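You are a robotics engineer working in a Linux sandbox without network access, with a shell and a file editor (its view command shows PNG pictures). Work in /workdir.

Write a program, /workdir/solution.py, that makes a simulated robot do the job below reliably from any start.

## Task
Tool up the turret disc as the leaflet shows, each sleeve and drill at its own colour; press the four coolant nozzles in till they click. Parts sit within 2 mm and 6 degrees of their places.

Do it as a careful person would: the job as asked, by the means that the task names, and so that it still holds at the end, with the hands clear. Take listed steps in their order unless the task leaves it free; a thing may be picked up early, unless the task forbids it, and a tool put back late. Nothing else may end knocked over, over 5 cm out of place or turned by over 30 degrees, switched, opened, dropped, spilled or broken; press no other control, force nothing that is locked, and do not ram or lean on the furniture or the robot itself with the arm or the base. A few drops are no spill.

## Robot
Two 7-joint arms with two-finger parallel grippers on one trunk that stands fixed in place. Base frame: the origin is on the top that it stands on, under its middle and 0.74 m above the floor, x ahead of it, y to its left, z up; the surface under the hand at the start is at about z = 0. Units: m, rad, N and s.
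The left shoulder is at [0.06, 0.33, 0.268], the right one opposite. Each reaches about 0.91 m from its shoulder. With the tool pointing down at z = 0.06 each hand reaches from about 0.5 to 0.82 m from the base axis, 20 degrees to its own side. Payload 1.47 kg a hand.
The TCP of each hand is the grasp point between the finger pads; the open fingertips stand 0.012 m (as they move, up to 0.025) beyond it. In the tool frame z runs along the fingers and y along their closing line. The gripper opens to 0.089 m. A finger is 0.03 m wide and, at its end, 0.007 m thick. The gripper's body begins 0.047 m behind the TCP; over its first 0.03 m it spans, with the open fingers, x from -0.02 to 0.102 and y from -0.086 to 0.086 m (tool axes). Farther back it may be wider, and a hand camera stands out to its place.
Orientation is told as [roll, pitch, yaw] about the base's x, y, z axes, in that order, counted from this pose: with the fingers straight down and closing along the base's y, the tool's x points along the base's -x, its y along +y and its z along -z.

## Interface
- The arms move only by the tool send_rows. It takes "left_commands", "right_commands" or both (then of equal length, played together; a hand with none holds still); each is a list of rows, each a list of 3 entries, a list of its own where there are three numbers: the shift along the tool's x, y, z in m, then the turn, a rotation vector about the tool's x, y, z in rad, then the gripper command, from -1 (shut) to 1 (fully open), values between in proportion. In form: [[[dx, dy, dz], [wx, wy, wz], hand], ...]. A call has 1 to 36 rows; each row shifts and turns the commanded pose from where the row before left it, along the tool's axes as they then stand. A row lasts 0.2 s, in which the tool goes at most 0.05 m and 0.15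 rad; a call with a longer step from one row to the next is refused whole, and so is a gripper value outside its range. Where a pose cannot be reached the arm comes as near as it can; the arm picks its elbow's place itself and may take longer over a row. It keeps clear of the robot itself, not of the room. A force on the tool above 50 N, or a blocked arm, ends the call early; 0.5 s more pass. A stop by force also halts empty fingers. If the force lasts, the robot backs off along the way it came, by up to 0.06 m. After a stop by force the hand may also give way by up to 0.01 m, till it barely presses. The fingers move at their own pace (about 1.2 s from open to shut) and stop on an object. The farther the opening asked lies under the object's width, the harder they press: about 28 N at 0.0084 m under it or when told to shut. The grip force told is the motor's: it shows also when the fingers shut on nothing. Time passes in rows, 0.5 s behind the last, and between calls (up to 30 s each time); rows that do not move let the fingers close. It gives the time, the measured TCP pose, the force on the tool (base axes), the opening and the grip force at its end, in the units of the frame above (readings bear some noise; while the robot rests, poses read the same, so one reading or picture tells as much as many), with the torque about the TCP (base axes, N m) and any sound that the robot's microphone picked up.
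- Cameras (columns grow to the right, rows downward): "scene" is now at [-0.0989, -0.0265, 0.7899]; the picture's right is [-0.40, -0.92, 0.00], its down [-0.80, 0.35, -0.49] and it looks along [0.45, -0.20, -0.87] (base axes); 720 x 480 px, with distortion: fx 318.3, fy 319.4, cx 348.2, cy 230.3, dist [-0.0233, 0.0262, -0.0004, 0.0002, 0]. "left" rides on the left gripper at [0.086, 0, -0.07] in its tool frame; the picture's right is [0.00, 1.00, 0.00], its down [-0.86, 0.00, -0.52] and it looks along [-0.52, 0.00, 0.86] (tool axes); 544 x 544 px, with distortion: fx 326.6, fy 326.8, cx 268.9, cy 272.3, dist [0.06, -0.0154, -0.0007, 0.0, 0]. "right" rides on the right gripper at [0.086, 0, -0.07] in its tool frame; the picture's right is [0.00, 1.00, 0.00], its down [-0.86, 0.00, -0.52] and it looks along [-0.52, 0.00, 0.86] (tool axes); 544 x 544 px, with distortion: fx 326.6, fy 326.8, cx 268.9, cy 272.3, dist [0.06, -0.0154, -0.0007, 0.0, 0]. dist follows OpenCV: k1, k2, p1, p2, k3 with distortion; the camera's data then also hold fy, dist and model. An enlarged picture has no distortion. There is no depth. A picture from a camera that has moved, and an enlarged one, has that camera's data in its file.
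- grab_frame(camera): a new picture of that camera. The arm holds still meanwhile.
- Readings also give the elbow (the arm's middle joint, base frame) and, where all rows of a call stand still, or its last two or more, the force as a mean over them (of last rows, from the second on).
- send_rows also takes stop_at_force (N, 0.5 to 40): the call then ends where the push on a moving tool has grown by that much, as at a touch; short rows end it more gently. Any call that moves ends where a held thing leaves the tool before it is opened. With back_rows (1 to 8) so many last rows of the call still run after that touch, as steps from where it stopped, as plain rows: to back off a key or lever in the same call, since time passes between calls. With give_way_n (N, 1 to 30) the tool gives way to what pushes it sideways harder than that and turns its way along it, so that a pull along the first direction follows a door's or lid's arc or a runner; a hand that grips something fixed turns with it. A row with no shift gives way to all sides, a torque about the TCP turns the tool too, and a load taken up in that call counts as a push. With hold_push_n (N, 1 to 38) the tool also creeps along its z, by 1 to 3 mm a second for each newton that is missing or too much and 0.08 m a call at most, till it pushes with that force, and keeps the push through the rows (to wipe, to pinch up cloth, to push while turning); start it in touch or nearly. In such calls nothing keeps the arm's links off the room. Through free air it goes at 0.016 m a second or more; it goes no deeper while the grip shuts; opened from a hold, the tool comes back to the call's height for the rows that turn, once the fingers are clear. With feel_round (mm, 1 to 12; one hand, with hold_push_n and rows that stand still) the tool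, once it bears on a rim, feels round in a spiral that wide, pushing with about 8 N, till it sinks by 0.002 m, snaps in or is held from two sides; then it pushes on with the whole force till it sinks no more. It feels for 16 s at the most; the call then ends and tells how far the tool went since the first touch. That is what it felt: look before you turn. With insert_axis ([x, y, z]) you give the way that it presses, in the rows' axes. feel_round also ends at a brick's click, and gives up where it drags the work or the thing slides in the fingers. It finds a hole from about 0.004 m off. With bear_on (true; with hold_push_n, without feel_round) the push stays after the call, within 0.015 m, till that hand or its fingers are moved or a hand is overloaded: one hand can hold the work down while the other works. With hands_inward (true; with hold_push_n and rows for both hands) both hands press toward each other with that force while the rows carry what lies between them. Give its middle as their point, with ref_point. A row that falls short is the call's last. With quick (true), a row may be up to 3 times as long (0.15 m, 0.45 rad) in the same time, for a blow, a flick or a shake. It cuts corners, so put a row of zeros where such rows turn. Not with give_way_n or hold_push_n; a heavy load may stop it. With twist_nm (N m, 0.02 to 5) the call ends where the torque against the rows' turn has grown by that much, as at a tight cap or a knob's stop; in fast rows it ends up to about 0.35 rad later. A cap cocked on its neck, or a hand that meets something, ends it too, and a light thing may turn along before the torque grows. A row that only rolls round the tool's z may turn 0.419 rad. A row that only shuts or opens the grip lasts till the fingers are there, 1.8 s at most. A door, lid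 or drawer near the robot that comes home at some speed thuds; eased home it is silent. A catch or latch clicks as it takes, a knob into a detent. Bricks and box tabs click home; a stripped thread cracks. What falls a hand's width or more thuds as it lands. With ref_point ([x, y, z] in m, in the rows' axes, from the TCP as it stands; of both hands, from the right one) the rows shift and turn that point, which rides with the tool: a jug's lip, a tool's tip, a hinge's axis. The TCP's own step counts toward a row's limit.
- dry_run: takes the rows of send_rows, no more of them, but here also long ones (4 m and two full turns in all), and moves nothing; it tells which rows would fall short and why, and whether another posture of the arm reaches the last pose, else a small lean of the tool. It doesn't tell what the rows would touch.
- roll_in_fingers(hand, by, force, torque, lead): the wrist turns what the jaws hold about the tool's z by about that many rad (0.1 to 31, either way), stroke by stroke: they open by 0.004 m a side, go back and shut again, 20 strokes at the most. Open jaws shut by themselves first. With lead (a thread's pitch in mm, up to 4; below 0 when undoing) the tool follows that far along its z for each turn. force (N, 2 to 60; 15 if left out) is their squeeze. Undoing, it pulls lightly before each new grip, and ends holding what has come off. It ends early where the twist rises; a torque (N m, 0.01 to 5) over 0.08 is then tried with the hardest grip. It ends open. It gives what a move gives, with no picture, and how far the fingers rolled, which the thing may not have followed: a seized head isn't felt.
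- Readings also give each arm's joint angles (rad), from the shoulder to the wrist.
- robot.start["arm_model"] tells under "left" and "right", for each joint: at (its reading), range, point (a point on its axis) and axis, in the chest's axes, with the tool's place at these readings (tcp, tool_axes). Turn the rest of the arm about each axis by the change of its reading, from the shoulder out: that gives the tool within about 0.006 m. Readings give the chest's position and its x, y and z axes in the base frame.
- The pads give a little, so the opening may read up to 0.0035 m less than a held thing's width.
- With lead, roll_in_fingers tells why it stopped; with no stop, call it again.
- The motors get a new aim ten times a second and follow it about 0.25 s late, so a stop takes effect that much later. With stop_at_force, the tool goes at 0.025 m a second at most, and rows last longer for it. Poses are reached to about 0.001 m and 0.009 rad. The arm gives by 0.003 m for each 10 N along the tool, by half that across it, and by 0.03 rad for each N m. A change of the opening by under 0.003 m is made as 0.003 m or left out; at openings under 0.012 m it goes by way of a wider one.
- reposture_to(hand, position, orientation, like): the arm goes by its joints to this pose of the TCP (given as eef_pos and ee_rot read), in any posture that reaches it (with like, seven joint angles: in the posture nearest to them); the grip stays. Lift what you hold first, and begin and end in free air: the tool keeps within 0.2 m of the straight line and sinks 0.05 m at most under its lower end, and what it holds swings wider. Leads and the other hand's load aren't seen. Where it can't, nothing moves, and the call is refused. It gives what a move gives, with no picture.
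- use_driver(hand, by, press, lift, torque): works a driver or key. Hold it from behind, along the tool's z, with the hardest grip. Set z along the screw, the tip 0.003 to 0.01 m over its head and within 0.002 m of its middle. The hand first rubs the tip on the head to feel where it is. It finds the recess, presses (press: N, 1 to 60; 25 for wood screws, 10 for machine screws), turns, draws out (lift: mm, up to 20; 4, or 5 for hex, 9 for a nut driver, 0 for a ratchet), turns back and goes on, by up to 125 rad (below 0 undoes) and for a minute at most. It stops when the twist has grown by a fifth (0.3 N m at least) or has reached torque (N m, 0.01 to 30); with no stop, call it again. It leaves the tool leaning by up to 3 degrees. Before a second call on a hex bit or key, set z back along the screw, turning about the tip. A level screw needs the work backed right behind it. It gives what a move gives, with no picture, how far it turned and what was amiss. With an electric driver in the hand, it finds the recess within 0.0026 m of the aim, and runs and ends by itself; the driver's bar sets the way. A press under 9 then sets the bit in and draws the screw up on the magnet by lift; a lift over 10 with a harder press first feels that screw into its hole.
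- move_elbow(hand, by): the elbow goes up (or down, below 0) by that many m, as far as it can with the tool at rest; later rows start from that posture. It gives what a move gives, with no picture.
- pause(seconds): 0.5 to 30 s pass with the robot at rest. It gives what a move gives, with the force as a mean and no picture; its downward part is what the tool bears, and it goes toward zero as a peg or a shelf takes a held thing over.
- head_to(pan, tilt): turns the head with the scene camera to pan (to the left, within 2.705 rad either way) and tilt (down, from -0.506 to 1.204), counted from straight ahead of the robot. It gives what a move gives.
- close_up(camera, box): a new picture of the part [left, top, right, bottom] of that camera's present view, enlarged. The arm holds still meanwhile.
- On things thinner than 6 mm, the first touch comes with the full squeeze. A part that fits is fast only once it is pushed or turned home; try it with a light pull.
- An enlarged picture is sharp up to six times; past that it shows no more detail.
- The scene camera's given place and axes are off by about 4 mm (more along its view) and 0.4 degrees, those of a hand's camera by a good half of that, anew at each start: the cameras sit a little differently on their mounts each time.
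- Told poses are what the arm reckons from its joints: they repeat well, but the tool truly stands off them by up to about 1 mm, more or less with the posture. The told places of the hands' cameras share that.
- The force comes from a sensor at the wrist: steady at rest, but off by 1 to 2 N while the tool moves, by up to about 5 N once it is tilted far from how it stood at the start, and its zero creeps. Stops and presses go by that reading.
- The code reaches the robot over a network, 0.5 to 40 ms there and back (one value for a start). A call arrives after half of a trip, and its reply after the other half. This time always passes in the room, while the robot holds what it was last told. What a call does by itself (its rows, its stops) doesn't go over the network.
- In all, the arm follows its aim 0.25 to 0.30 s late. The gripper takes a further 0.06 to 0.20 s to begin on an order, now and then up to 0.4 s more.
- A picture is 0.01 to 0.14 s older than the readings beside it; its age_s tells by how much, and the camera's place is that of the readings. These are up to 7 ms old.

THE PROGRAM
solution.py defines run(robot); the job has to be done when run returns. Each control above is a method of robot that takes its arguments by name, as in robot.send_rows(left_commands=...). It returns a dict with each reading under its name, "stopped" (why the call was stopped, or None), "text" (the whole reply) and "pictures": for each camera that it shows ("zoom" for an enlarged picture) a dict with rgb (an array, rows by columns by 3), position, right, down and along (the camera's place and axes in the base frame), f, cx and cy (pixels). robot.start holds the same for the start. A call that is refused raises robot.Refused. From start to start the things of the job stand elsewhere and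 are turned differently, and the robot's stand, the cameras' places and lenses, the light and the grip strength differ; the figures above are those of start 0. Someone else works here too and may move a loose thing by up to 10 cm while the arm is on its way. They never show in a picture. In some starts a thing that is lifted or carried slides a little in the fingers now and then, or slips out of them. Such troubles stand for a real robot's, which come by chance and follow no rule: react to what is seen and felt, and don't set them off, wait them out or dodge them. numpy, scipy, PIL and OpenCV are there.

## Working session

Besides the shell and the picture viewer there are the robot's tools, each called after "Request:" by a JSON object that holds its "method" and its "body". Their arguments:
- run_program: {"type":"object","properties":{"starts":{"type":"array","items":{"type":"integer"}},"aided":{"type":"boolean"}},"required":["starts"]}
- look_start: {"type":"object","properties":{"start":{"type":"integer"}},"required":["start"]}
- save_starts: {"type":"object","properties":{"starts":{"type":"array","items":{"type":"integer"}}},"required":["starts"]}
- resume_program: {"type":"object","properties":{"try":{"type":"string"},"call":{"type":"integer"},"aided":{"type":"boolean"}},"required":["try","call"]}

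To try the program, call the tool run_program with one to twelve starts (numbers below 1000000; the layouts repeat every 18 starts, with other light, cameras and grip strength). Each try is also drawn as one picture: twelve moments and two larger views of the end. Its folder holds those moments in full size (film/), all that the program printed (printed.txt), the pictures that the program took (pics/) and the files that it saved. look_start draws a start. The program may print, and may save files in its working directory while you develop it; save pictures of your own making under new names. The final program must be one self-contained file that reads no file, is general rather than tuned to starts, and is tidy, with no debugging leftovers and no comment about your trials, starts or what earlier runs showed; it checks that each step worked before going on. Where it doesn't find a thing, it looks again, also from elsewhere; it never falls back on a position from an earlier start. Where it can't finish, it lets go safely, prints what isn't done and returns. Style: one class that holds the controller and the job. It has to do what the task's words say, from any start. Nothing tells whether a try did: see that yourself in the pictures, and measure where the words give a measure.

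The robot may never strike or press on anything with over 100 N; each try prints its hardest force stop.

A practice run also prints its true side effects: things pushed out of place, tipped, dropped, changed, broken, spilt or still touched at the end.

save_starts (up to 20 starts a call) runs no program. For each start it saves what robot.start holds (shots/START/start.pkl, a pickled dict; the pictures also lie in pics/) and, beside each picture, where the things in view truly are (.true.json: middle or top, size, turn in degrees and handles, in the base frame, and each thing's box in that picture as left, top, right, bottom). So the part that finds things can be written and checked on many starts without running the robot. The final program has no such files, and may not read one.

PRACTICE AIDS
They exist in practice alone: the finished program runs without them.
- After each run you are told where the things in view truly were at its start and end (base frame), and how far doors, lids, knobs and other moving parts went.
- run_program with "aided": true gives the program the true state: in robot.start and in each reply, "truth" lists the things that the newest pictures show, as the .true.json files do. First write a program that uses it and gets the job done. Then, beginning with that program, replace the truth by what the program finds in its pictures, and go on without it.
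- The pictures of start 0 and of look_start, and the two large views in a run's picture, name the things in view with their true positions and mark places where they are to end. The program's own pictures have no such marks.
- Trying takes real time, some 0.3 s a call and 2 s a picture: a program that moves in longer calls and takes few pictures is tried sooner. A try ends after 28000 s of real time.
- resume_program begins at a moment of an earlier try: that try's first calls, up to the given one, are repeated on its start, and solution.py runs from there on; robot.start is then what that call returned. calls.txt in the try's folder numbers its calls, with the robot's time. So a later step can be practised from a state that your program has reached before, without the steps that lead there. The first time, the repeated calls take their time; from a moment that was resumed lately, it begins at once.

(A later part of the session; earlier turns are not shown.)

View /workdir/v/left.png

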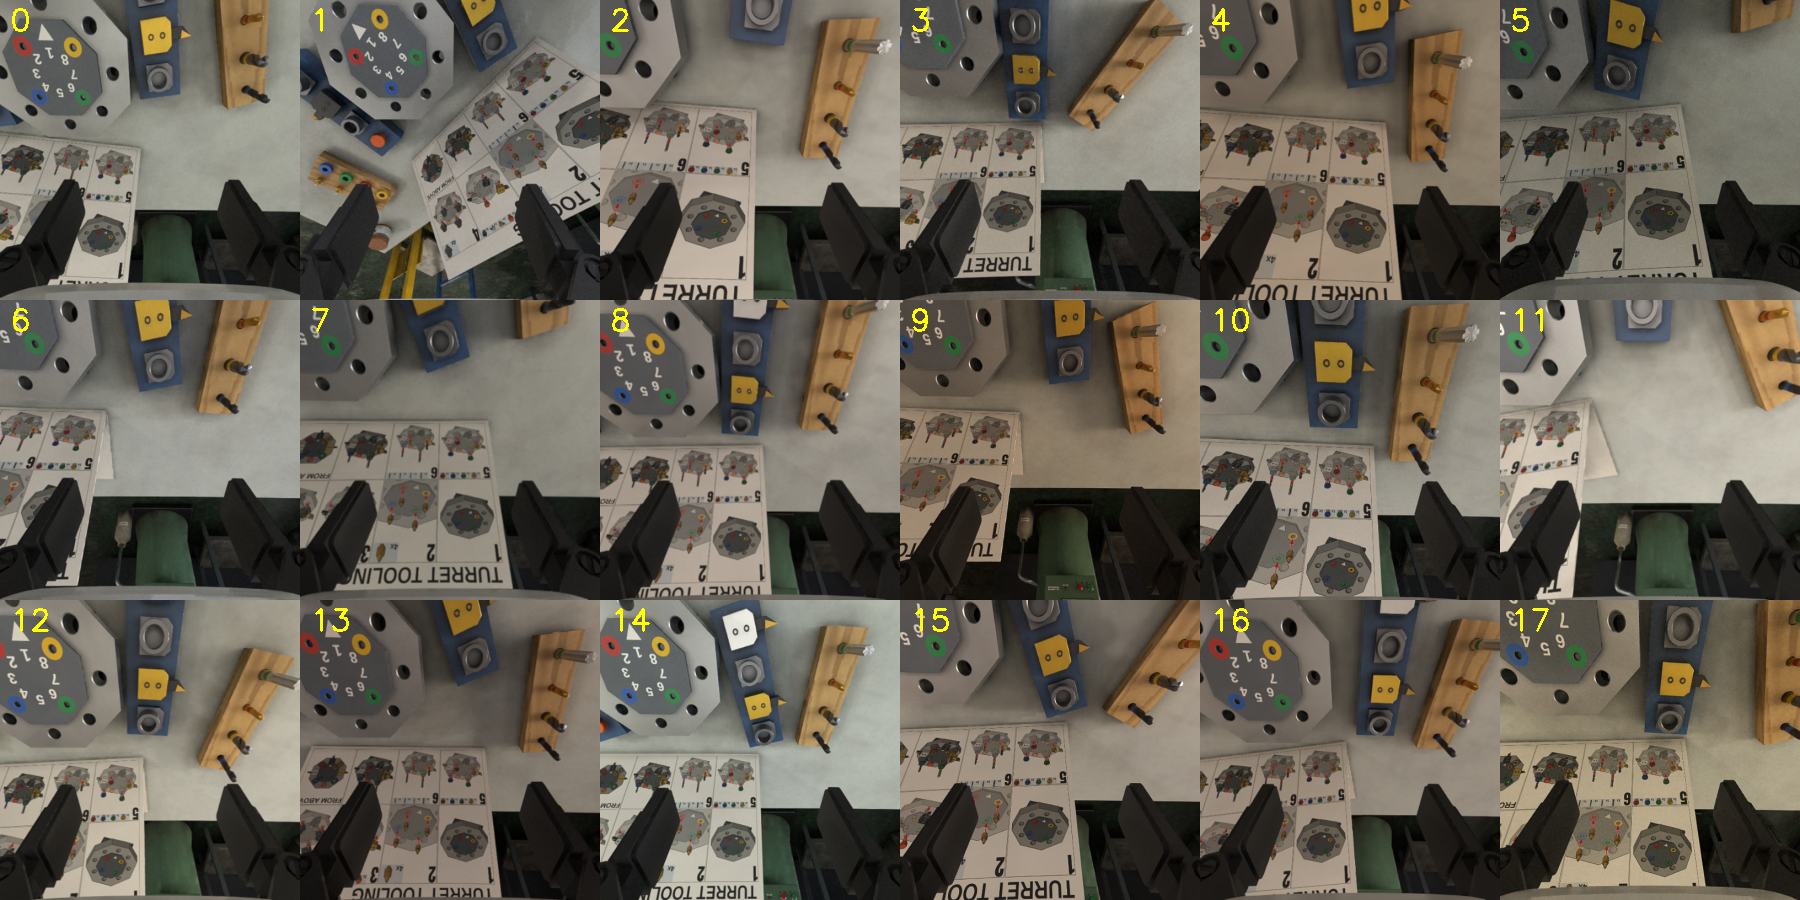

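View /workdir/v/right.png

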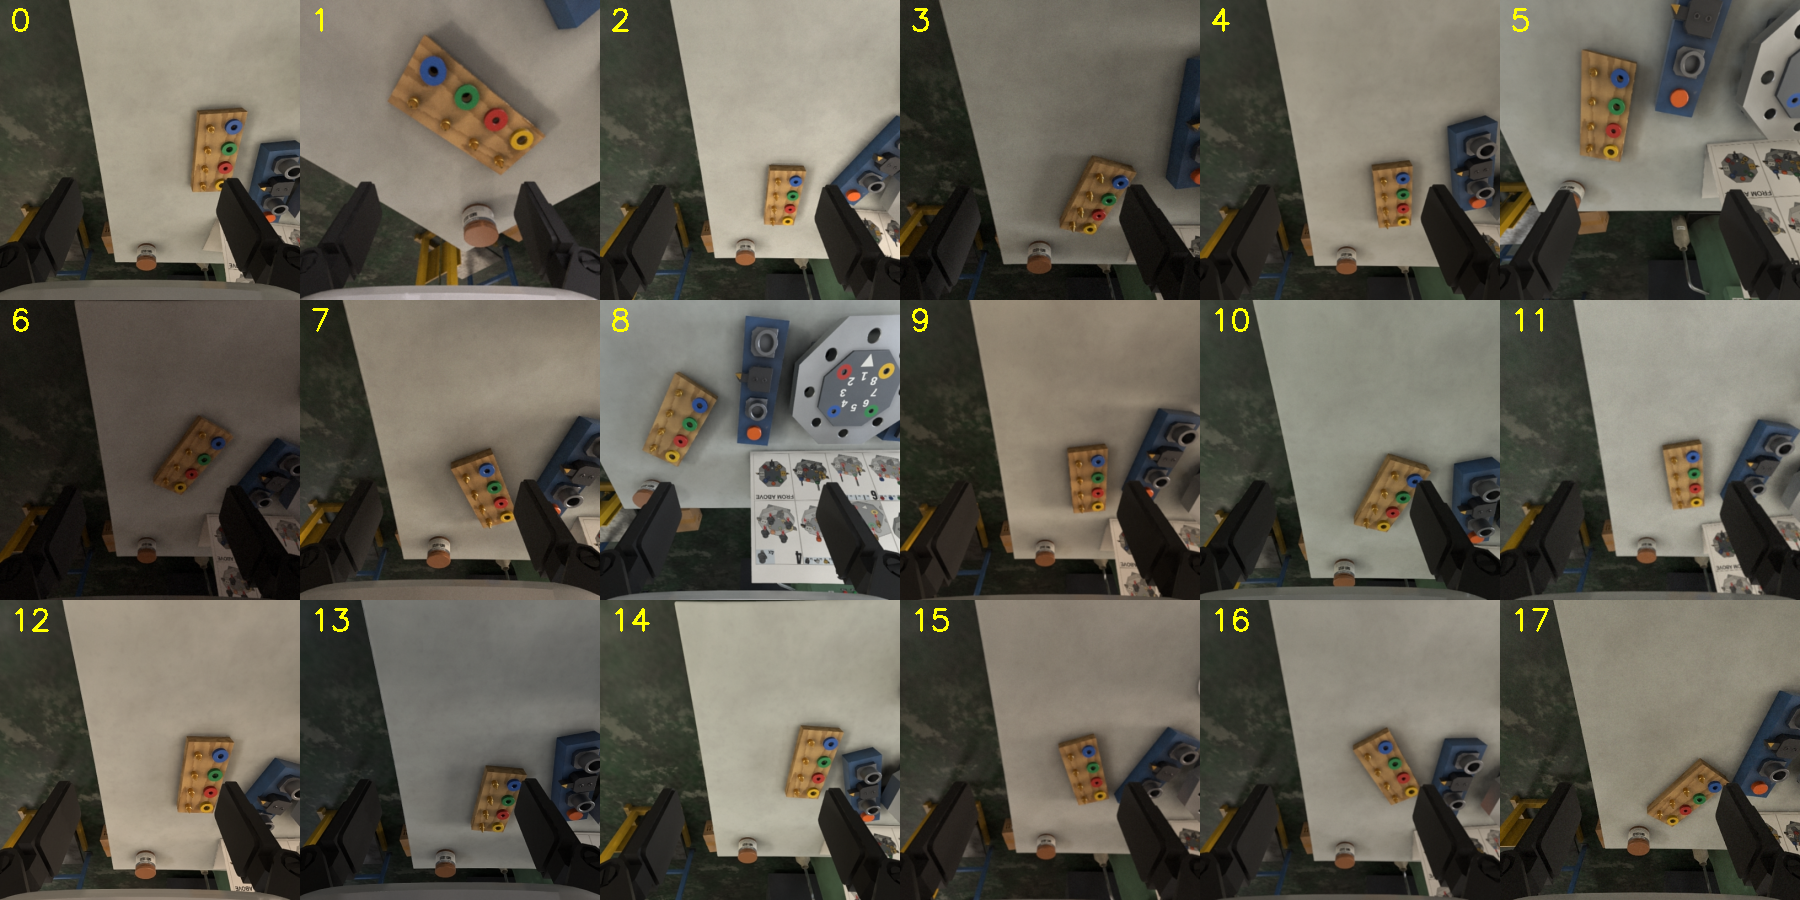

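```bash
cd /workdir; cat > base.py <<'EOF'
import numpy as np, cv2, pickle, json
from scipy.spatial.transform import Rotation as Rot
R0 = np.diag([-1.0, 1.0, -1.0])
def rot_of(rpy): return Rot.from_euler('xyz', rpy).as_matrix() @ R0
def rpy_of(R): return Rot.from_matrix(R @ R0.T).as_euler('xyz')
class B:
    def __init__(s, robot):
        s.r = robot; s.last = robot.start
        s.p = {h: np.array(s.last[h+'_eef_pos']) for h in ('left','right')}
        s.R = {h: rot_of(s.last[h+'_ee_rot']) for h in ('left','right')}
        s.g = {h: 1.0 for h in ('left','right')}
        s.n = 0
    def sync(s,h):
        s.p[h]=np.array(s.last[h+'_eef_pos']); s.R[h]=rot_of(s.last[h+'_ee_rot'])
    def rows(s,h,p,R,step=0.04,turn=0.13,g=None):
        g = s.g[h] if g is None else g
        p0,Ra=s.p[h],s.R[h]
        w=Rot.from_matrix(Ra.T@R).as_rotvec()
        n=int(max(1,np.ceil(np.linalg.norm(p-p0)/step),np.ceil(np.linalg.norm(w)/turn)))
        out=[];Rc=Ra
        for i in range(n):
            out.append([(Rc.T@(p-p0)/n).tolist(),(w/n).tolist(),g])
            Rc=Rc@Rot.from_rotvec(w/n).as_matrix()
        return out
    def move(s,h,p,R=None,step=0.04,g=None,**kw):
        p=np.array(p,float); R=s.R[h] if R is None else R
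        rows=s.rows(h,p,R,step,g=g)
        if g is not None: s.g[h]=g
        for i in range(0,len(rows),36):
            s.last=s.r.send_rows(**{h+'_commands':rows[i:i+36]},**kw)
            if s.last['stopped']: break
        s.p[h]=p; s.R[h]=R
        if s.last['stopped']: print('STOP',s.last['stopped']); s.sync(h)
        return s.last
    def grip(s,h,g):
        s.g[h]=g
        s.last=s.r.send_rows(**{h+'_commands':[[[0,0,0],[0,0,0],g]]})
        return s.last
    def save(s,name,rep,key):
        pic=rep['pictures'][key]
        cv2.imwrite(name+'.png',pic['rgb'][:,:,::-1])
        pickle.dump(pic,open(name+'.pkl','wb'))
        return pic
    def shot(s,h,name): return s.save(name,s.r.grab_frame(camera=h),h)
    def zoom(s,h,box,name): return s.save(name,s.r.close_up(camera=h,box=box),'zoom')
EOF
cat base.py > solution.py; cat >> solution.py <<'EOF'
def run(robot):
    b=B(robot)
    r=b.move('left',[0.30,0.15,0.35])
    print(r['text']); print(r.keys())
    b.zoom('scene',[270,50,420,200],'z_leaf')
    b.zoom('scene',[295,170,405,265],'z_disc')
    b.move('left',[0.36,-0.17,0.30],rot_of([0,-0.3,0]))
    print(b.last['text'])
    b.shot('left','l1')
    r=robot.close_up(camera='left',box=[100,100,300,300]); print(r['text']); print({k:v for k,v in r['pictures']['zoom'].items() if k!='rgb'}, r['pictures']['zoom']['rgb'].shape)
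    print(robot.start.get('truth'))
EOF
```

```text
(no output)
```

Request:
{"method": "run_program", "body": {"starts": [0], "aided": true}}

```text
start 0: the program ran to its end; ended at 5 s after 6 calls; force stops 0; side effects: none; picture: runs/002_start0/film.png
truly, at the start (base frame, m): black roughing holder middle [0.303, -0.418, 0.035], turned -84.0 degrees; silver finishing holder middle [0.172, -0.054, 0.035], turned 97.0 degrees; gold threading holder middle [0.295, -0.039, 0.035], turned 97.0 degrees; orange blanking stopper middle [0.425, -0.388, 0.036], turned -84.0 degrees; boring holder middle [0.236, -0.062, 0.041], turned 97.0 degrees; boring holder middle [0.359, -0.046, 0.041], turned 97.0 degrees; boring holder middle [0.24, -0.412, 0.041], turned -84.0 degrees; boring holder middle [0.363, -0.398, 0.041], turned -84.0 degrees; green reducing sleeve middle [0.204, -0.543, 0.023], turned -87.0 degrees; machine reamer middle [0.224, 0.071, 0.063], turned -73.0 degrees; red reducing sleeve middle [0.26, -0.54, 0.023], turned -87.0 degrees; spotting drill middle [0.277, 0.088, 0.049], turned -73.0 degrees; yellow reducing sleeve middle [0.316, -0.536, 0.023], turned -87.0 degrees; core drill middle [0.331, 0.104, 0.054], turned -73.0 degrees; blue reducing sleeve middle [0.148, -0.546, 0.023], turned -87.0 degrees; stub drill middle [0.384, 0.121, 0.059], turned -73.0 degrees
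truly, at the end (base frame, m): black roughing holder middle [0.303, -0.418, 0.035], turned -84.0 degrees; silver finishing holder middle [0.172, -0.054, 0.035], turned 97.0 degrees; gold threading holder middle [0.295, -0.039, 0.035], turned 97.0 degrees; orange blanking stopper middle [0.425, -0.388, 0.036], turned -84.0 degrees; boring holder middle [0.236, -0.062, 0.041], turned 97.0 degrees; boring holder middle [0.359, -0.046, 0.041], turned 97.0 degrees; boring holder middle [0.24, -0.412, 0.041], turned -84.0 degrees; boring holder middle [0.363, -0.398, 0.041], turned -84.0 degrees; green reducing sleeve middle [0.204, -0.543, 0.023], turned -87.0 degrees; machine reamer middle [0.224, 0.071, 0.063], turned -73.0 degrees; red reducing sleeve middle [0.26, -0.54, 0.023], turned -87.0 degrees; spotting drill middle [0.277, 0.088, 0.049], turned -73.0 degrees; yellow reducing sleeve middle [0.316, -0.536, 0.023], turned -87.0 degrees; core drill middle [0.331, 0.104, 0.054], turned -73.0 degrees; blue reducing sleeve middle [0.148, -0.546, 0.023], turned -87.0 degrees; stub drill middle [0.384, 0.121, 0.059], turned -73.0 degrees
g': array([ 0.7442,  0.0033, -0.6679]), 'f': 899.5, 'cx': 458.2, 'cy': 467.0, 'age_s': 0.018} (544, 544, 3)
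[{'name': 'black roughing holder', 'centre': [0.303, -0.418, 0.035], 'size': [0.072, 0.046, 0.058], 'yaw': -84.0, 'tilt': 0, 'foot_top_z': [0.006, 0.064]}, {'name': 'silver finishing holder', 'centre': [0.172, -0.054, 0.035], 'size': [0.08, 0.046, 0.058], 'yaw': 97.0, 'tilt': 0, 'foot_top_z': [0.006, 0.064]}, {'name': 'gold threading holder', 'centre': [0.295, -0.039, 0.035], 'size': [0.076, 0.046, 0.058], 'yaw': 97.0, 'tilt': 0, 'foot_top_z': [0.006, 0.064]}, {'name': 'orange blanking stopper', 'centre': [0.425, -0.388, 0.036], 'size': [0.034, 0.034, 0.036], 'yaw': -84.0, 'tilt': 0, 'foot_top_z': [0.018, 0.054]}, {'name': 'boring holder', 'centre': [0.236, -0.062, 0.041], 'size': [0.046, 0.046, 0.07], 'yaw': 97.0, 'tilt': 0, 'foot_top_z': [0.006, 0.076]}, {'name': 'boring holder', 'centre': [0.359, -0.046, 0.041], 'size': [0.046, 0.046, 0.07], 'yaw': 97.0, 'tilt': 0, 'foot_top_z': [0.006, 0.076]}, {'name': 'boring holder', 'centre': [0.24, -0.412, 0.041], 'size': [0.046, 0.046, 0.07], 'yaw': -84.0, 'tilt': 0, 'foot_top_z': [0.006, 0.076]}, {'name': 'boring holder', 'centre': [0.363, -0.398, 0.041], 'size': [0.046, 0.046, 0.07], 'yaw': -84.0, 'tilt': 0, 'foot_top_z': [0.006, 0.076]}, {'name': 'green reducing sleeve', 'centre': [0.204, -0.543, 0.023], 'size': [0.034, 0.034, 0.031], 'yaw': -87.0, 'tilt': 0, 'foot_top_z': [0.007, 0.038]}, {'name': 'machine reamer', 'centre': [0.224, 0.071, 0.063], 'size': [0.014, 0.014, 0.11], 'yaw': -73.0, 'tilt': 0, 'foot_top_z': [0.008, 0.118]}, {'name': 'red reducing sleeve', 'centre': [0.26, -0.54, 0.023], 'size': [0.034, 0.034, 0.031], 'yaw': -87.0, 'tilt': 0, 'foot_top_z': [0.007, 0.038]}, {'name': 'spotting drill', 'centre': [0.277, 0.088, 0.049], 'size': [0.01, 0.01, 0.082], 'yaw': -73.0, 'tilt': 0, 'foot_top_z': [0.008, 0.09]}, {'name':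 'yellow reducing sleeve', 'centre': [0.316, -0.536, 0.023], 'size': [0.034, 0.034, 0.031], 'yaw': -87.0, 'tilt': 0, 'foot_top_z': [0.007, 0.038]}, {'name': 'core drill', 'centre': [0.331, 0.104, 0.054], 'size': [0.016, 0.016, 0.092], 'yaw': -73.0, 'tilt': 0, 'foot_top_z': [0.008, 0.1]}, {'name': 'blue reducing sleeve', 'centre': [0.148, -0.546, 0.023], 'size': [0.034, 0.034, 0.031], 'yaw': -87.0, 'tilt': 0, 'foot_top_z': [0.007, 0.038]}, {'name': 'stub drill', 'centre': [0.384, 0.121, 0.059], 'size': [0.012, 0.012, 0.102], 'yaw': -73.0, 'tilt': 0, 'foot_top_z': [0.008, 0.11]}]
```

```bash
cd /workdir; ls -R runs/002_start0; cat runs/002_start0/calls.txt; head -c 5000 runs/002_start0/printed.txt
```

```text
runs/002_start0:
calls.txt
film
film.png
l1.pkl
l1.png
pics
printed.txt
solution.py
z_disc.pkl
z_disc.png
z_leaf.pkl
z_leaf.png

runs/002_start0/film:
00_0s.png
01_0s.png
02_0s.png
03_5s.png
04_5s.png
05_5s.png
06_5s.png
07_5s.png
08_5s.png
09_5s.png
10_5s.png
11_5s.png

runs/002_start0/pics:
000_left.json
000_left.png
000_right.json
000_right.png
000_scene.json
000_scene.png
002_zoom.json
002_zoom.png
003_zoom.json
003_zoom.png
006_left.json
006_left.png
007_zoom.json
007_zoom.png
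1 1.9 s send_rows
2 2.0 s close_up
3 2.0 s close_up
4 5.2 s send_rows
5 5.2 s grab_frame
6 5.2 s close_up
clock: 1.9
left_eef_pos: [0.3, 0.1505, 0.3494]
left_ee_rot: [-0.002, 0.001, 0.004]
left_force: [-0.1, 0.1, -0.1]
left_torque: [-0.01, -0.02, 0.0]
left_gripper_width: 0.0889
left_finger_force: 0.2
left_joint angles: [0.717, -0.604, -0.054, 2.232, -0.028, 1.511, -2.464]
left_elbow: [-0.031, 0.4129, 0.5389]
right_eef_pos: [0.0683, -0.7303, 0.3311]
right_ee_rot: [0.0, 0.0, 0.0]
right_force: [0.0, -0.1, -0.1]
right_torque: [0.01, 0.0, 0.0]
right_gripper_width: 0.0889
right_finger_force: 0.0
right_joint angles: [-1.529, -0.267, -0.019, 2.021, -0.005, 1.386, 1.597]
right_elbow: [0.058, -0.304, 0.565]
left joints allow a turn about the tool's z of: [2.094, -6.283]
chest position: [0.0, -0.0001, 0.2679]
chest axes: [[1.0, 0.0001, 0.0], [-0.0001, 1.0, 0.0], [0.0, 0.0, 1.0]]
head pan, tilt: [-0.408, 1.056]
dict_keys(['stopped', 'text', 'clock', 'left_eef_pos', 'left_ee_rot', 'left_force', 'left_torque', 'left_gripper_width', 'left_finger_force', 'left_joint angles', 'left_elbow', 'right_eef_pos', 'right_ee_rot', 'right_force', 'right_torque', 'right_gripper_width', 'right_finger_force', 'right_joint angles', 'right_elbow', "left joints allow a turn about the tool's z of", 'chest position', 'chest axes', 'head pan, tilt', 'truth', 'pictures'])
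clock: 5.2
left_eef_pos: [0.3605, -0.1695, 0.3007]
left_ee_rot: [0.001, -0.297, 0.0]
left_force: [0.0, -0.1, -0.1]
left_torque: [0.02, 0.0, -0.01]
left_gripper_width: 0.0889
left_finger_force: 0.1
left_joint angles: [0.876, 0.26, 0.295, 1.566, -0.37, 1.227, -1.874]
left_elbow: [0.1281, 0.2252, 0.538]
right_eef_pos: [0.0682, -0.7304, 0.3311]
right_ee_rot: [0.0, 0.0, 0.0]
right_force: [-0.1, 0.0, -0.1]
right_torque: [0.0, -0.02, 0.0]
right_gripper_width: 0.0889
right_finger_force: 0.1
right_joint angles: [-1.527, -0.267, -0.019, 2.021, -0.005, 1.386, 1.597]
right_elbow: [0.058, -0.304, 0.565]
left joints allow a turn about the tool's z of: [1.222, -5.061]
chest position: [0.0, -0.0001, 0.2679]
chest axes: [[1.0, 0.0, 0.0], [0.0, 1.0, 0.0], [0.0, 0.0, 1.0]]
head pan, tilt: [-0.408, 1.056]
2.75 times; it has an f, cx and cy of its own
{'position': array([ 0.2581, -0.171 ,  0.3427]), 'right': array([-0.0029,  1.    ,  0.0018]), 'down': array([6.679e-01, 6.000e-04, 7.442e-01]), 'along': array([ 0.7442,  0.0033, -0.6679]), 'f': 899.5, 'cx': 458.2, 'cy': 467.0, 'age_s': 0.018} (544, 544, 3)
[{'name': 'black roughing holder', 'centre': [0.303, -0.418, 0.035], 'size': [0.072, 0.046, 0.058], 'yaw': -84.0, 'tilt': 0, 'foot_top_z': [0.006, 0.064]}, {'name': 'silver finishing holder', 'centre': [0.172, -0.054, 0.035], 'size': [0.08, 0.046, 0.058], 'yaw': 97.0, 'tilt': 0, 'foot_top_z': [0.006, 0.064]}, {'name': 'gold threading holder', 'centre': [0.295, -0.039, 0.035], 'size': [0.076, 0.046, 0.058], 'yaw': 97.0, 'tilt': 0, 'foot_top_z': [0.006, 0.064]}, {'name': 'orange blanking stopper', 'centre': [0.425, -0.388, 0.036], 'size': [0.034, 0.034, 0.036], 'yaw': -84.0, 'tilt': 0, 'foot_top_z': [0.018, 0.054]}, {'name': 'boring holder', 'centre': [0.236, -0.062, 0.041], 'size': [0.046, 0.046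, 0.07], 'yaw': 97.0, 'tilt': 0, 'foot_top_z': [0.006, 0.076]}, {'name': 'boring holder', 'centre': [0.359, -0.046, 0.041], 'size': [0.046, 0.046, 0.07], 'yaw': 97.0, 'tilt': 0, 'foot_top_z': [0.006, 0.076]}, {'name': 'boring holder', 'centre': [0.24, -0.412, 0.041], 'size': [0.046, 0.046, 0.07], 'yaw': -84.0, 'tilt': 0, 'foot_top_z': [0.006, 0.076]}, {'name': 'boring holder', 'centre': [0.363, -0.398, 0.041], 'size': [0.046, 0.046, 0.07], 'yaw': -84.0, 'tilt': 0, 'foot_top_z': [0.006, 0.076]}, {'name': 'green reducing sleeve', 'centre': [0.204, -0.543, 0.023], 'size': [0.034, 0.034, 0.031], 'yaw': -87.0, 'tilt': 0, 'foot_top_z': [0.007, 0.038]}, {'name': 'machine reamer', 'centre': [0.224, 0.071, 0.063], 'size': [0.014, 0.014, 0.11], 'yaw': -73.0, 'tilt': 0, 'foot_top_z': [0.008, 0.118]}, {'name': 'red reducing sleeve', 'centre': [0.26, -0.54, 0.023], 'size': [0.034, 0.034, 0.031], 'yaw': -87.0, 'tilt': 0, 'foot_top_z': [0.007, 0.038]}, {'name': 'spotting drill', 'centre': [0.277, 0.088, 0.049], 'size': [0.01, 0.01, 0.082], 'yaw': -73.0, 'tilt': 0, 'foot_top_z': [0.008, 0.09]}, {'name': 'yellow reducing sleeve', 'centre': [0.316, -0.536, 0.023], 'size': [0.034, 0.034, 0.031], 'yaw': -87.0, 'tilt': 0, 'foot_top_z': [0.007, 0.038]}, {'name': 'core drill', 'centre': [0.331, 0.104, 0.054], 'size': [0.016, 0.016, 0.092], 'yaw': -73.0, 'tilt': 0, 'foot_top_z': [0.008, 0.1]}, {'name': 'blue reducing sleeve', 'centre': [0.148, -0.546, 0.023], 'size': [0.034, 0.034, 0.031], 'yaw': -87.0, 'tilt': 0, 'foot_top_z': [0.007, 0.038]}, {'name': 'stub drill', 'centre': [0.384, 0.121, 0.059], 'size': [0.012, 0.012, 0.102], 'yaw': -73.0, 'tilt': 0, 'foot_top_z': [0.008, 0.11]}]
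```

View /workdir/runs/002_start0/z_leaf.png

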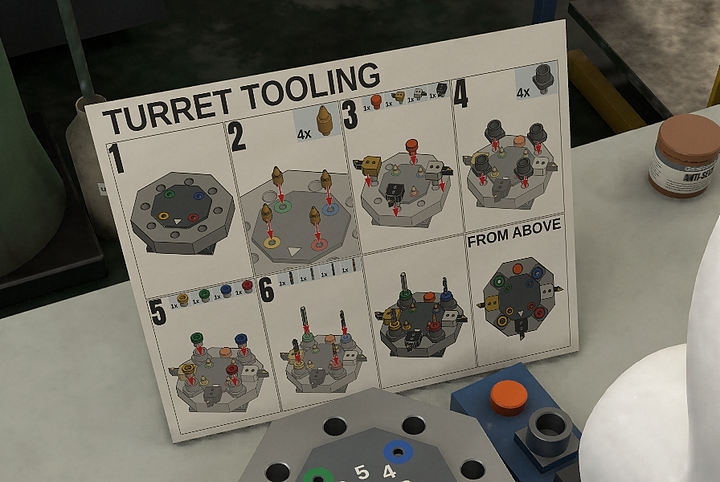

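View /workdir/runs/002_start0/l1.png

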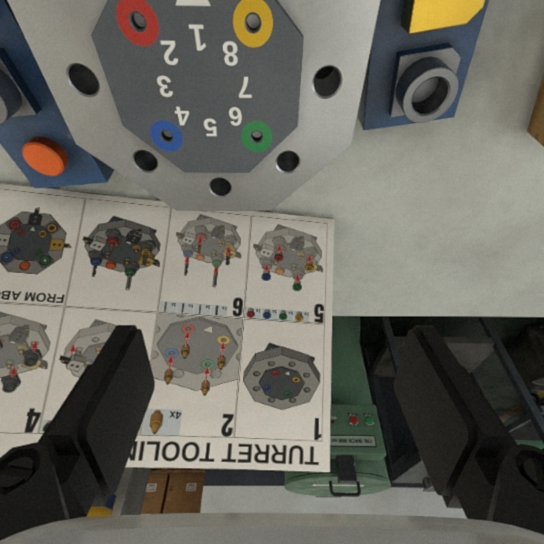

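```bash
cd /workdir; cat base.py > solution.py; cat >> solution.py <<'EOF'
def run(robot):
    b=B(robot)
    r=b.move('left',[0.30,0.15,0.35])
    for j in range(2):
        for i in range(4):
            x=292+i*30+j*4; y=104+j*46-i*3
    b.move('left',[0.38,-0.24,0.26],rot_of([0,-0.15,0]))
    b.shot('left','l1')
    b.move('left',[0.38,-0.24,0.20],rot_of([0,-0.45,0]))
    b.shot('left','l2')
    b.move('left',[0.38,-0.24,0.16],rot_of([0,-0.75,0]))
    b.shot('left','l3')
EOF
```

```text
(no output)
```

Request:
{"method": "run_program", "body": {"starts": [0]}}

```text
start 0: the program ran to its end; ended at 9 s after 7 calls; force stops 0; side effects: none; picture: runs/003_start0/film.png
truly, at the start (base frame, m): black roughing holder middle [0.303, -0.418, 0.035], turned -84.0 degrees; silver finishing holder middle [0.172, -0.054, 0.035], turned 97.0 degrees; gold threading holder middle [0.295, -0.039, 0.035], turned 97.0 degrees; orange blanking stopper middle [0.425, -0.388, 0.036], turned -84.0 degrees; boring holder middle [0.236, -0.062, 0.041], turned 97.0 degrees; boring holder middle [0.359, -0.046, 0.041], turned 97.0 degrees; boring holder middle [0.24, -0.412, 0.041], turned -84.0 degrees; boring holder middle [0.363, -0.398, 0.041], turned -84.0 degrees; green reducing sleeve middle [0.204, -0.543, 0.023], turned -87.0 degrees; machine reamer middle [0.224, 0.071, 0.063], turned -73.0 degrees; red reducing sleeve middle [0.26, -0.54, 0.023], turned -87.0 degrees; spotting drill middle [0.277, 0.088, 0.049], turned -73.0 degrees; yellow reducing sleeve middle [0.316, -0.536, 0.023], turned -87.0 degrees; core drill middle [0.331, 0.104, 0.054], turned -73.0 degrees; blue reducing sleeve middle [0.148, -0.546, 0.023], turned -87.0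 degrees; stub drill middle [0.384, 0.121, 0.059], turned -73.0 degrees
truly, at the end (base frame, m): black roughing holder middle [0.303, -0.418, 0.035], turned -84.0 degrees; silver finishing holder middle [0.172, -0.054, 0.035], turned 97.0 degrees; gold threading holder middle [0.295, -0.039, 0.035], turned 97.0 degrees; orange blanking stopper middle [0.425, -0.388, 0.036], turned -84.0 degrees; boring holder middle [0.236, -0.062, 0.041], turned 97.0 degrees; boring holder middle [0.359, -0.046, 0.041], turned 97.0 degrees; boring holder middle [0.24, -0.412, 0.041], turned -84.0 degrees; boring holder middle [0.363, -0.398, 0.041], turned -84.0 degrees; green reducing sleeve middle [0.204, -0.543, 0.023], turned -87.0 degrees; machine reamer middle [0.224, 0.071, 0.063], turned -73.0 degrees; red reducing sleeve middle [0.26, -0.54, 0.023], turned -87.0 degrees; spotting drill middle [0.277, 0.088, 0.049], turned -73.0 degrees; yellow reducing sleeve middle [0.316, -0.536, 0.023], turned -87.0 degrees; core drill middle [0.331, 0.104, 0.054], turned -73.0 degrees; blue reducing sleeve middle [0.148, -0.546, 0.023], turned -87.0 degrees; stub drill middle [0.384, 0.121, 0.059], turned -73.0 degrees
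```

```bash
cd /workdir; python3 -c "
import cv2,numpy as np
cv2.imwrite('v/a.png',np.hstack([cv2.imread(f'runs/003_start0/l{i}.png') for i in (1,2,3)]))"; cat runs/003_start0/printed.txt
```

```text
(no output)
```

View /workdir/v/a.png

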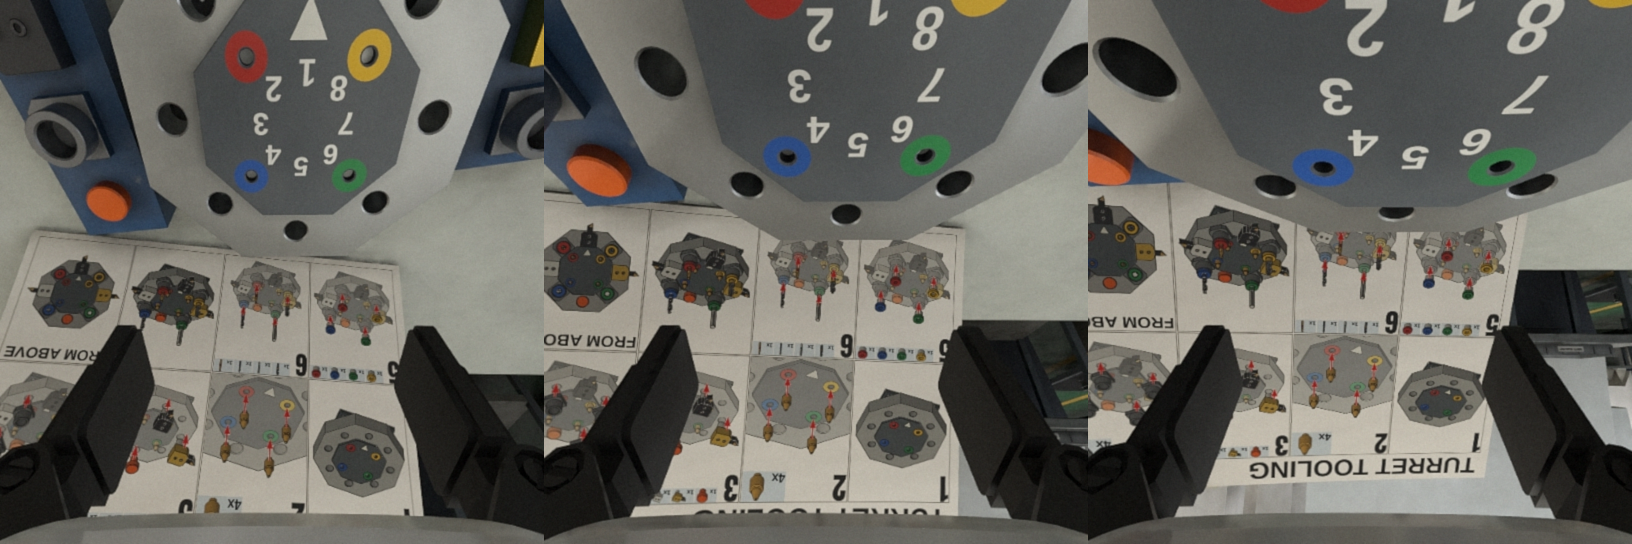

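```bash
cd /workdir; cat >> base.py <<'EOF'
CAM_P=np.array([0.086,0,-0.07])
def look_pose(campos,yaw=0.0,pitch=0.543):
    R=Rot.from_euler('z',yaw).as_matrix()@rot_of([0,pitch,0])
    return np.array(campos)-R@CAM_P,R
def project(pic,P):
    P=np.atleast_2d(P)-pic['position']
    x=P@pic['right']/(P@pic['along']); y=P@pic['down']/(P@pic['along'])
    if 'dist' in pic:
        k1,k2,p1,p2,k3=pic['dist']; r2=x*x+y*y; s=1+k1*r2+k2*r2*r2+k3*r2**3
        x,y=x*s+2*p1*x*y+p2*(r2+2*x*x), y*s+p1*(r2+2*y*y)+2*p2*x*y
    return np.stack([pic['f']*x+pic['cx'],pic.get('fy',pic['f'])*y+pic['cy']],-1)
def rays(pic,uv):
    uv=np.atleast_2d(np.array(uv,float))
    K=np.array([[pic['f'],0,pic['cx']],[0,pic.get('fy',pic['f']),pic['cy']],[0,0,1]])
    n=cv2.undistortPoints(uv[:,None,:],K,np.array(pic.get('dist',np.zeros(5)),float))[:,0]
    return n[:,:1]*pic['right']+n[:,1:]*pic['down']+pic['along']
def on_plane(pic,uv,z):
    d=rays(pic,uv); return pic['position']+d*((z-pic['position'][2])/d[:,2:])
def zoom_at(b,h,pic,P,half,name):
    u,v=project(pic,P)[0]
    u=min(max(u,half),544-half); v=min(max(v,half),544-half)
    return b.zoom(h,[int(u-half),int(v-half),int(u-half)+2*half,int(v-half)+2*half],name)
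EOF
cat base.py > solution.py; cat >> solution.py <<'EOF'
def run(robot):
    b=B(robot)
    b.move('left',[0.36,-0.24,0.30],rot_of([0,-0.15,0]))
    b.move('left',[0.38,-0.24,0.20],rot_of([0,-0.45,0]))
    b.shot('left','l2')
    b.zoom('left',[0,200,110,310],'p8')
    b.zoom('left',[100,220,210,330],'p7')
    b.zoom('left',[205,235,335,365],'p6')
    b.zoom('left',[305,235,435,365],'p5')
    b.zoom('left',[190,360,330,500],'p2')
    b.move('left',[0.38,-0.33,0.22],rot_of([0,-0.45,0]))
    b.shot('left','l3')
    b.zoom('left',[120,320,270,470],'p4')
    b.zoom('left',[240,330,390,480],'p3')
    b.move('left',[0.36,-0.24,0.30],rot_of([0,-0.15,0]))
    for i,(c) in enumerate([(0.36,-0.22,0.42),(0.30,-0.05,0.36),(0.30,0.09,0.36)]):
        p,R=look_pose(c); b.move('left',p,R); print(b.last['text']); pic=b.shot('left',f'top{i}')
    b.move('left',[0.3,0.2,0.35],rot_of([0,0,0]))
    b.move('right',[0.3,-0.65,0.33])
    for i,(c) in enumerate([(0.25,-0.57,0.30),(0.35,-0.40,0.36)]):
        p,R=look_pose(c); b.move('right',p,R); print(b.last['text']); pic=b.shot('right',f'rtop{i}')
EOF
```

```text
(no output)
```

Request:
{"method": "run_program", "body": {"starts": [0]}}

```text
start 0: the program ran to its end; ended at 19 s after 25 calls; force stops 0; side effects: none; picture: runs/004_start0/film.png
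truly, at the start (base frame, m): black roughing holder middle [0.303, -0.418, 0.035], turned -84.0 degrees; silver finishing holder middle [0.172, -0.054, 0.035], turned 97.0 degrees; gold threading holder middle [0.295, -0.039, 0.035], turned 97.0 degrees; orange blanking stopper middle [0.425, -0.388, 0.036], turned -84.0 degrees; boring holder middle [0.236, -0.062, 0.041], turned 97.0 degrees; boring holder middle [0.359, -0.046, 0.041], turned 97.0 degrees; boring holder middle [0.24, -0.412, 0.041], turned -84.0 degrees; boring holder middle [0.363, -0.398, 0.041], turned -84.0 degrees; green reducing sleeve middle [0.204, -0.543, 0.023], turned -87.0 degrees; machine reamer middle [0.224, 0.071, 0.063], turned -73.0 degrees; red reducing sleeve middle [0.26, -0.54, 0.023], turned -87.0 degrees; spotting drill middle [0.277, 0.088, 0.049], turned -73.0 degrees; yellow reducing sleeve middle [0.316, -0.536, 0.023], turned -87.0 degrees; core drill middle [0.331, 0.104, 0.054], turned -73.0 degrees; blue reducing sleeve middle [0.148, -0.546, 0.023], turned -87.0 degrees; stub drill middle [0.384, 0.121, 0.059], turned -73.0 degrees
truly, at the end (base frame, m): black roughing holder middle [0.303, -0.418, 0.035], turned -84.0 degrees; silver finishing holder middle [0.172, -0.054, 0.035], turned 97.0 degrees; gold threading holder middle [0.295, -0.039, 0.035], turned 97.0 degrees; orange blanking stopper middle [0.425, -0.388, 0.036], turned -84.0 degrees; boring holder middle [0.236, -0.062, 0.041], turned 97.0 degrees; boring holder middle [0.359, -0.046, 0.041], turned 97.0 degrees; boring holder middle [0.24, -0.412, 0.041], turned -84.0 degrees; boring holder middle [0.363, -0.398, 0.041], turned -84.0 degrees; green reducing sleeve middle [0.204, -0.543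, 0.023], turned -87.0 degrees; machine reamer middle [0.224, 0.071, 0.063], turned -73.0 degrees; red reducing sleeve middle [0.26, -0.54, 0.023], turned -87.0 degrees; spotting drill middle [0.277, 0.088, 0.049], turned -73.0 degrees; yellow reducing sleeve middle [0.316, -0.536, 0.023], turned -87.0 degrees; core drill middle [0.331, 0.104, 0.054], turned -73.0 degrees; blue reducing sleeve middle [0.148, -0.546, 0.023], turned -87.0 degrees; stub drill middle [0.384, 0.121, 0.059], turned -73.0 degrees
 [[1.0, 0.0, 0.0], [0.0, 1.0, 0.0], [0.0, 0.0, 1.0]]
head pan, tilt: [-0.408, 1.056]
clock: 10.5
left_eef_pos: [0.3442, 0.0779, 0.2262]
left_ee_rot: [-0.002, 0.113, 0.002]
left_force: [0.2, 0.0, 0.1]
left_torque: [0.02, 0.02, 0.0]
left_gripper_width: 0.0889
left_finger_force: 0.1
left_joint angles: [0.576, -0.23, 0.101, 2.272, 0.103, 1.187, -2.51]
left_elbow: [0.044, 0.3341, 0.565]
right_eef_pos: [0.0683, -0.7303, 0.331]
right_ee_rot: [0.0, 0.0, 0.0]
right_force: [0.0, 0.0, 0.1]
right_torque: [0.0, 0.0, 0.0]
right_gripper_width: 0.0889
right_finger_force: 0.0
right_joint angles: [-1.527, -0.267, -0.019, 2.021, -0.005, 1.388, 1.597]
right_elbow: [0.058, -0.304, 0.5649]
left joints allow a turn about the tool's z of: [0.524, -6.283]
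chest position: [0.0, -0.0001, 0.2679]
chest axes: [[1.0, 0.0, 0.0], [0.0, 1.0, 0.0], [0.0, 0.0, 1.0]]
head pan, tilt: [-0.408, 1.056]
clock: 16.7
left_eef_pos: [0.2713, 0.1879, 0.2956]
left_ee_rot: [0.002, -0.429, -0.002]
left_force: [0.0, -0.1, 0.1]
left_torque: [0.02, 0.02, 0.02]
left_gripper_width: 0.0889
left_finger_force: 0.1
left_joint angles: [0.614, -1.141, 0.166, 2.758, -0.134, 1.194, -2.405]
left_elbow: [-0.1449, 0.464, 0.437]
right_eef_pos: [0.2868, -0.5701, 0.1955]
right_ee_rot: [-0.005, 0.541, -0.002]
right_force: [0.2, 0.1, 0.1]
right_torque: [-0.02, 0.01, 0.01]
right_gripper_width: 0.0889
right_finger_force: 0.0
right_joint angles: [-1.241, -0.094, 0.625, 2.229, -0.26, 1.44, 2.604]
right_elbow: [0.0938, -0.334, 0.564]
right joints allow a turn about the tool's z of: [0.349, -5.585]
chest position: [0.0, -0.0001, 0.2679]
chest axes: [[1.0, 0.0001, 0.0], [-0.0001, 1.0, 0.0], [0.0, 0.0, 1.0]]
head pan, tilt: [-0.408, 1.056]
clock: 19.2
left_eef_pos: [0.2713, 0.1878, 0.2956]
left_ee_rot: [0.002, -0.429, -0.002]
left_force: [0.2, -0.4, 0.2]
left_torque: [0.06, 0.04, 0.03]
left_gripper_width: 0.0889
left_finger_force: 0.1
left_joint angles: [0.614, -1.141, 0.166, 2.758, -0.134, 1.194, -2.405]
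left_elbow: [-0.1449, 0.464, 0.437]
right_eef_pos: [0.3872, -0.4006, 0.2551]
right_ee_rot: [0.002, 0.543, 0.002]
right_force: [0.6, 0.2, -0.2]
right_torque: [-0.04, 0.08, 0.02]
right_gripper_width: 0.0889
right_finger_force: 0.0
right_joint angles: [-0.995, -0.023, 0.834, 1.97, -0.068, 1.723, 2.983]
right_elbow: [0.108, -0.3331, 0.5619]
right joints allow a turn about the tool's z of: [0.0, -5.934]
chest position: [0.0, -0.0001, 0.2679]
chest axes: [[1.0, 0.0, 0.0], [0.0, 1.0, 0.0], [0.0, 0.0, 1.0]]
head pan, tilt: [-0.408, 1.056]
```

```bash
cd /workdir; cat > mont.py <<'EOF'
import cv2,numpy as np,sys
def mont(files,out,cols,rot=False,size=None):
    ims=[cv2.imread(f) if isinstance(f,str) else f for f in files]
    if rot: ims=[i[::-1,::-1] for i in ims]
    if size: ims=[cv2.resize(i,(size,int(size*i.shape[0]/i.shape[1])),interpolation=cv2.INTER_AREA) for i in ims]
    h=max(i.shape[0] for i in ims); w=max(i.shape[1] for i in ims)
    rows=(len(ims)+cols-1)//cols
    M=np.zeros((rows*h,cols*w,3),np.uint8)
    for k,i in enumerate(ims): M[k//cols*h:k//cols*h+i.shape[0],k%cols*w:k%cols*w+i.shape[1]]=i
    cv2.imwrite(out,M)
if __name__=='__main__':
    mont(sys.argv[3:],'v/a.png',int(sys.argv[1]),size=int(sys.argv[2]) or None)
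EOF
python3 -c "
from mont import *
mont([f'runs/004_start0/p{i}.png' for i in (2,3,4,5,6,7,8)],'v/a.png',4,True)
mont([f'runs/004_start0/{i}.png' for i in ('top0','top1','top2','rtop0','rtop1')],'v/b.png',3)
"; grep -n -i -v -E "^(left|right|chest|head|clock)" runs/004_start0/printed.txt
```

```text
(no output)
```

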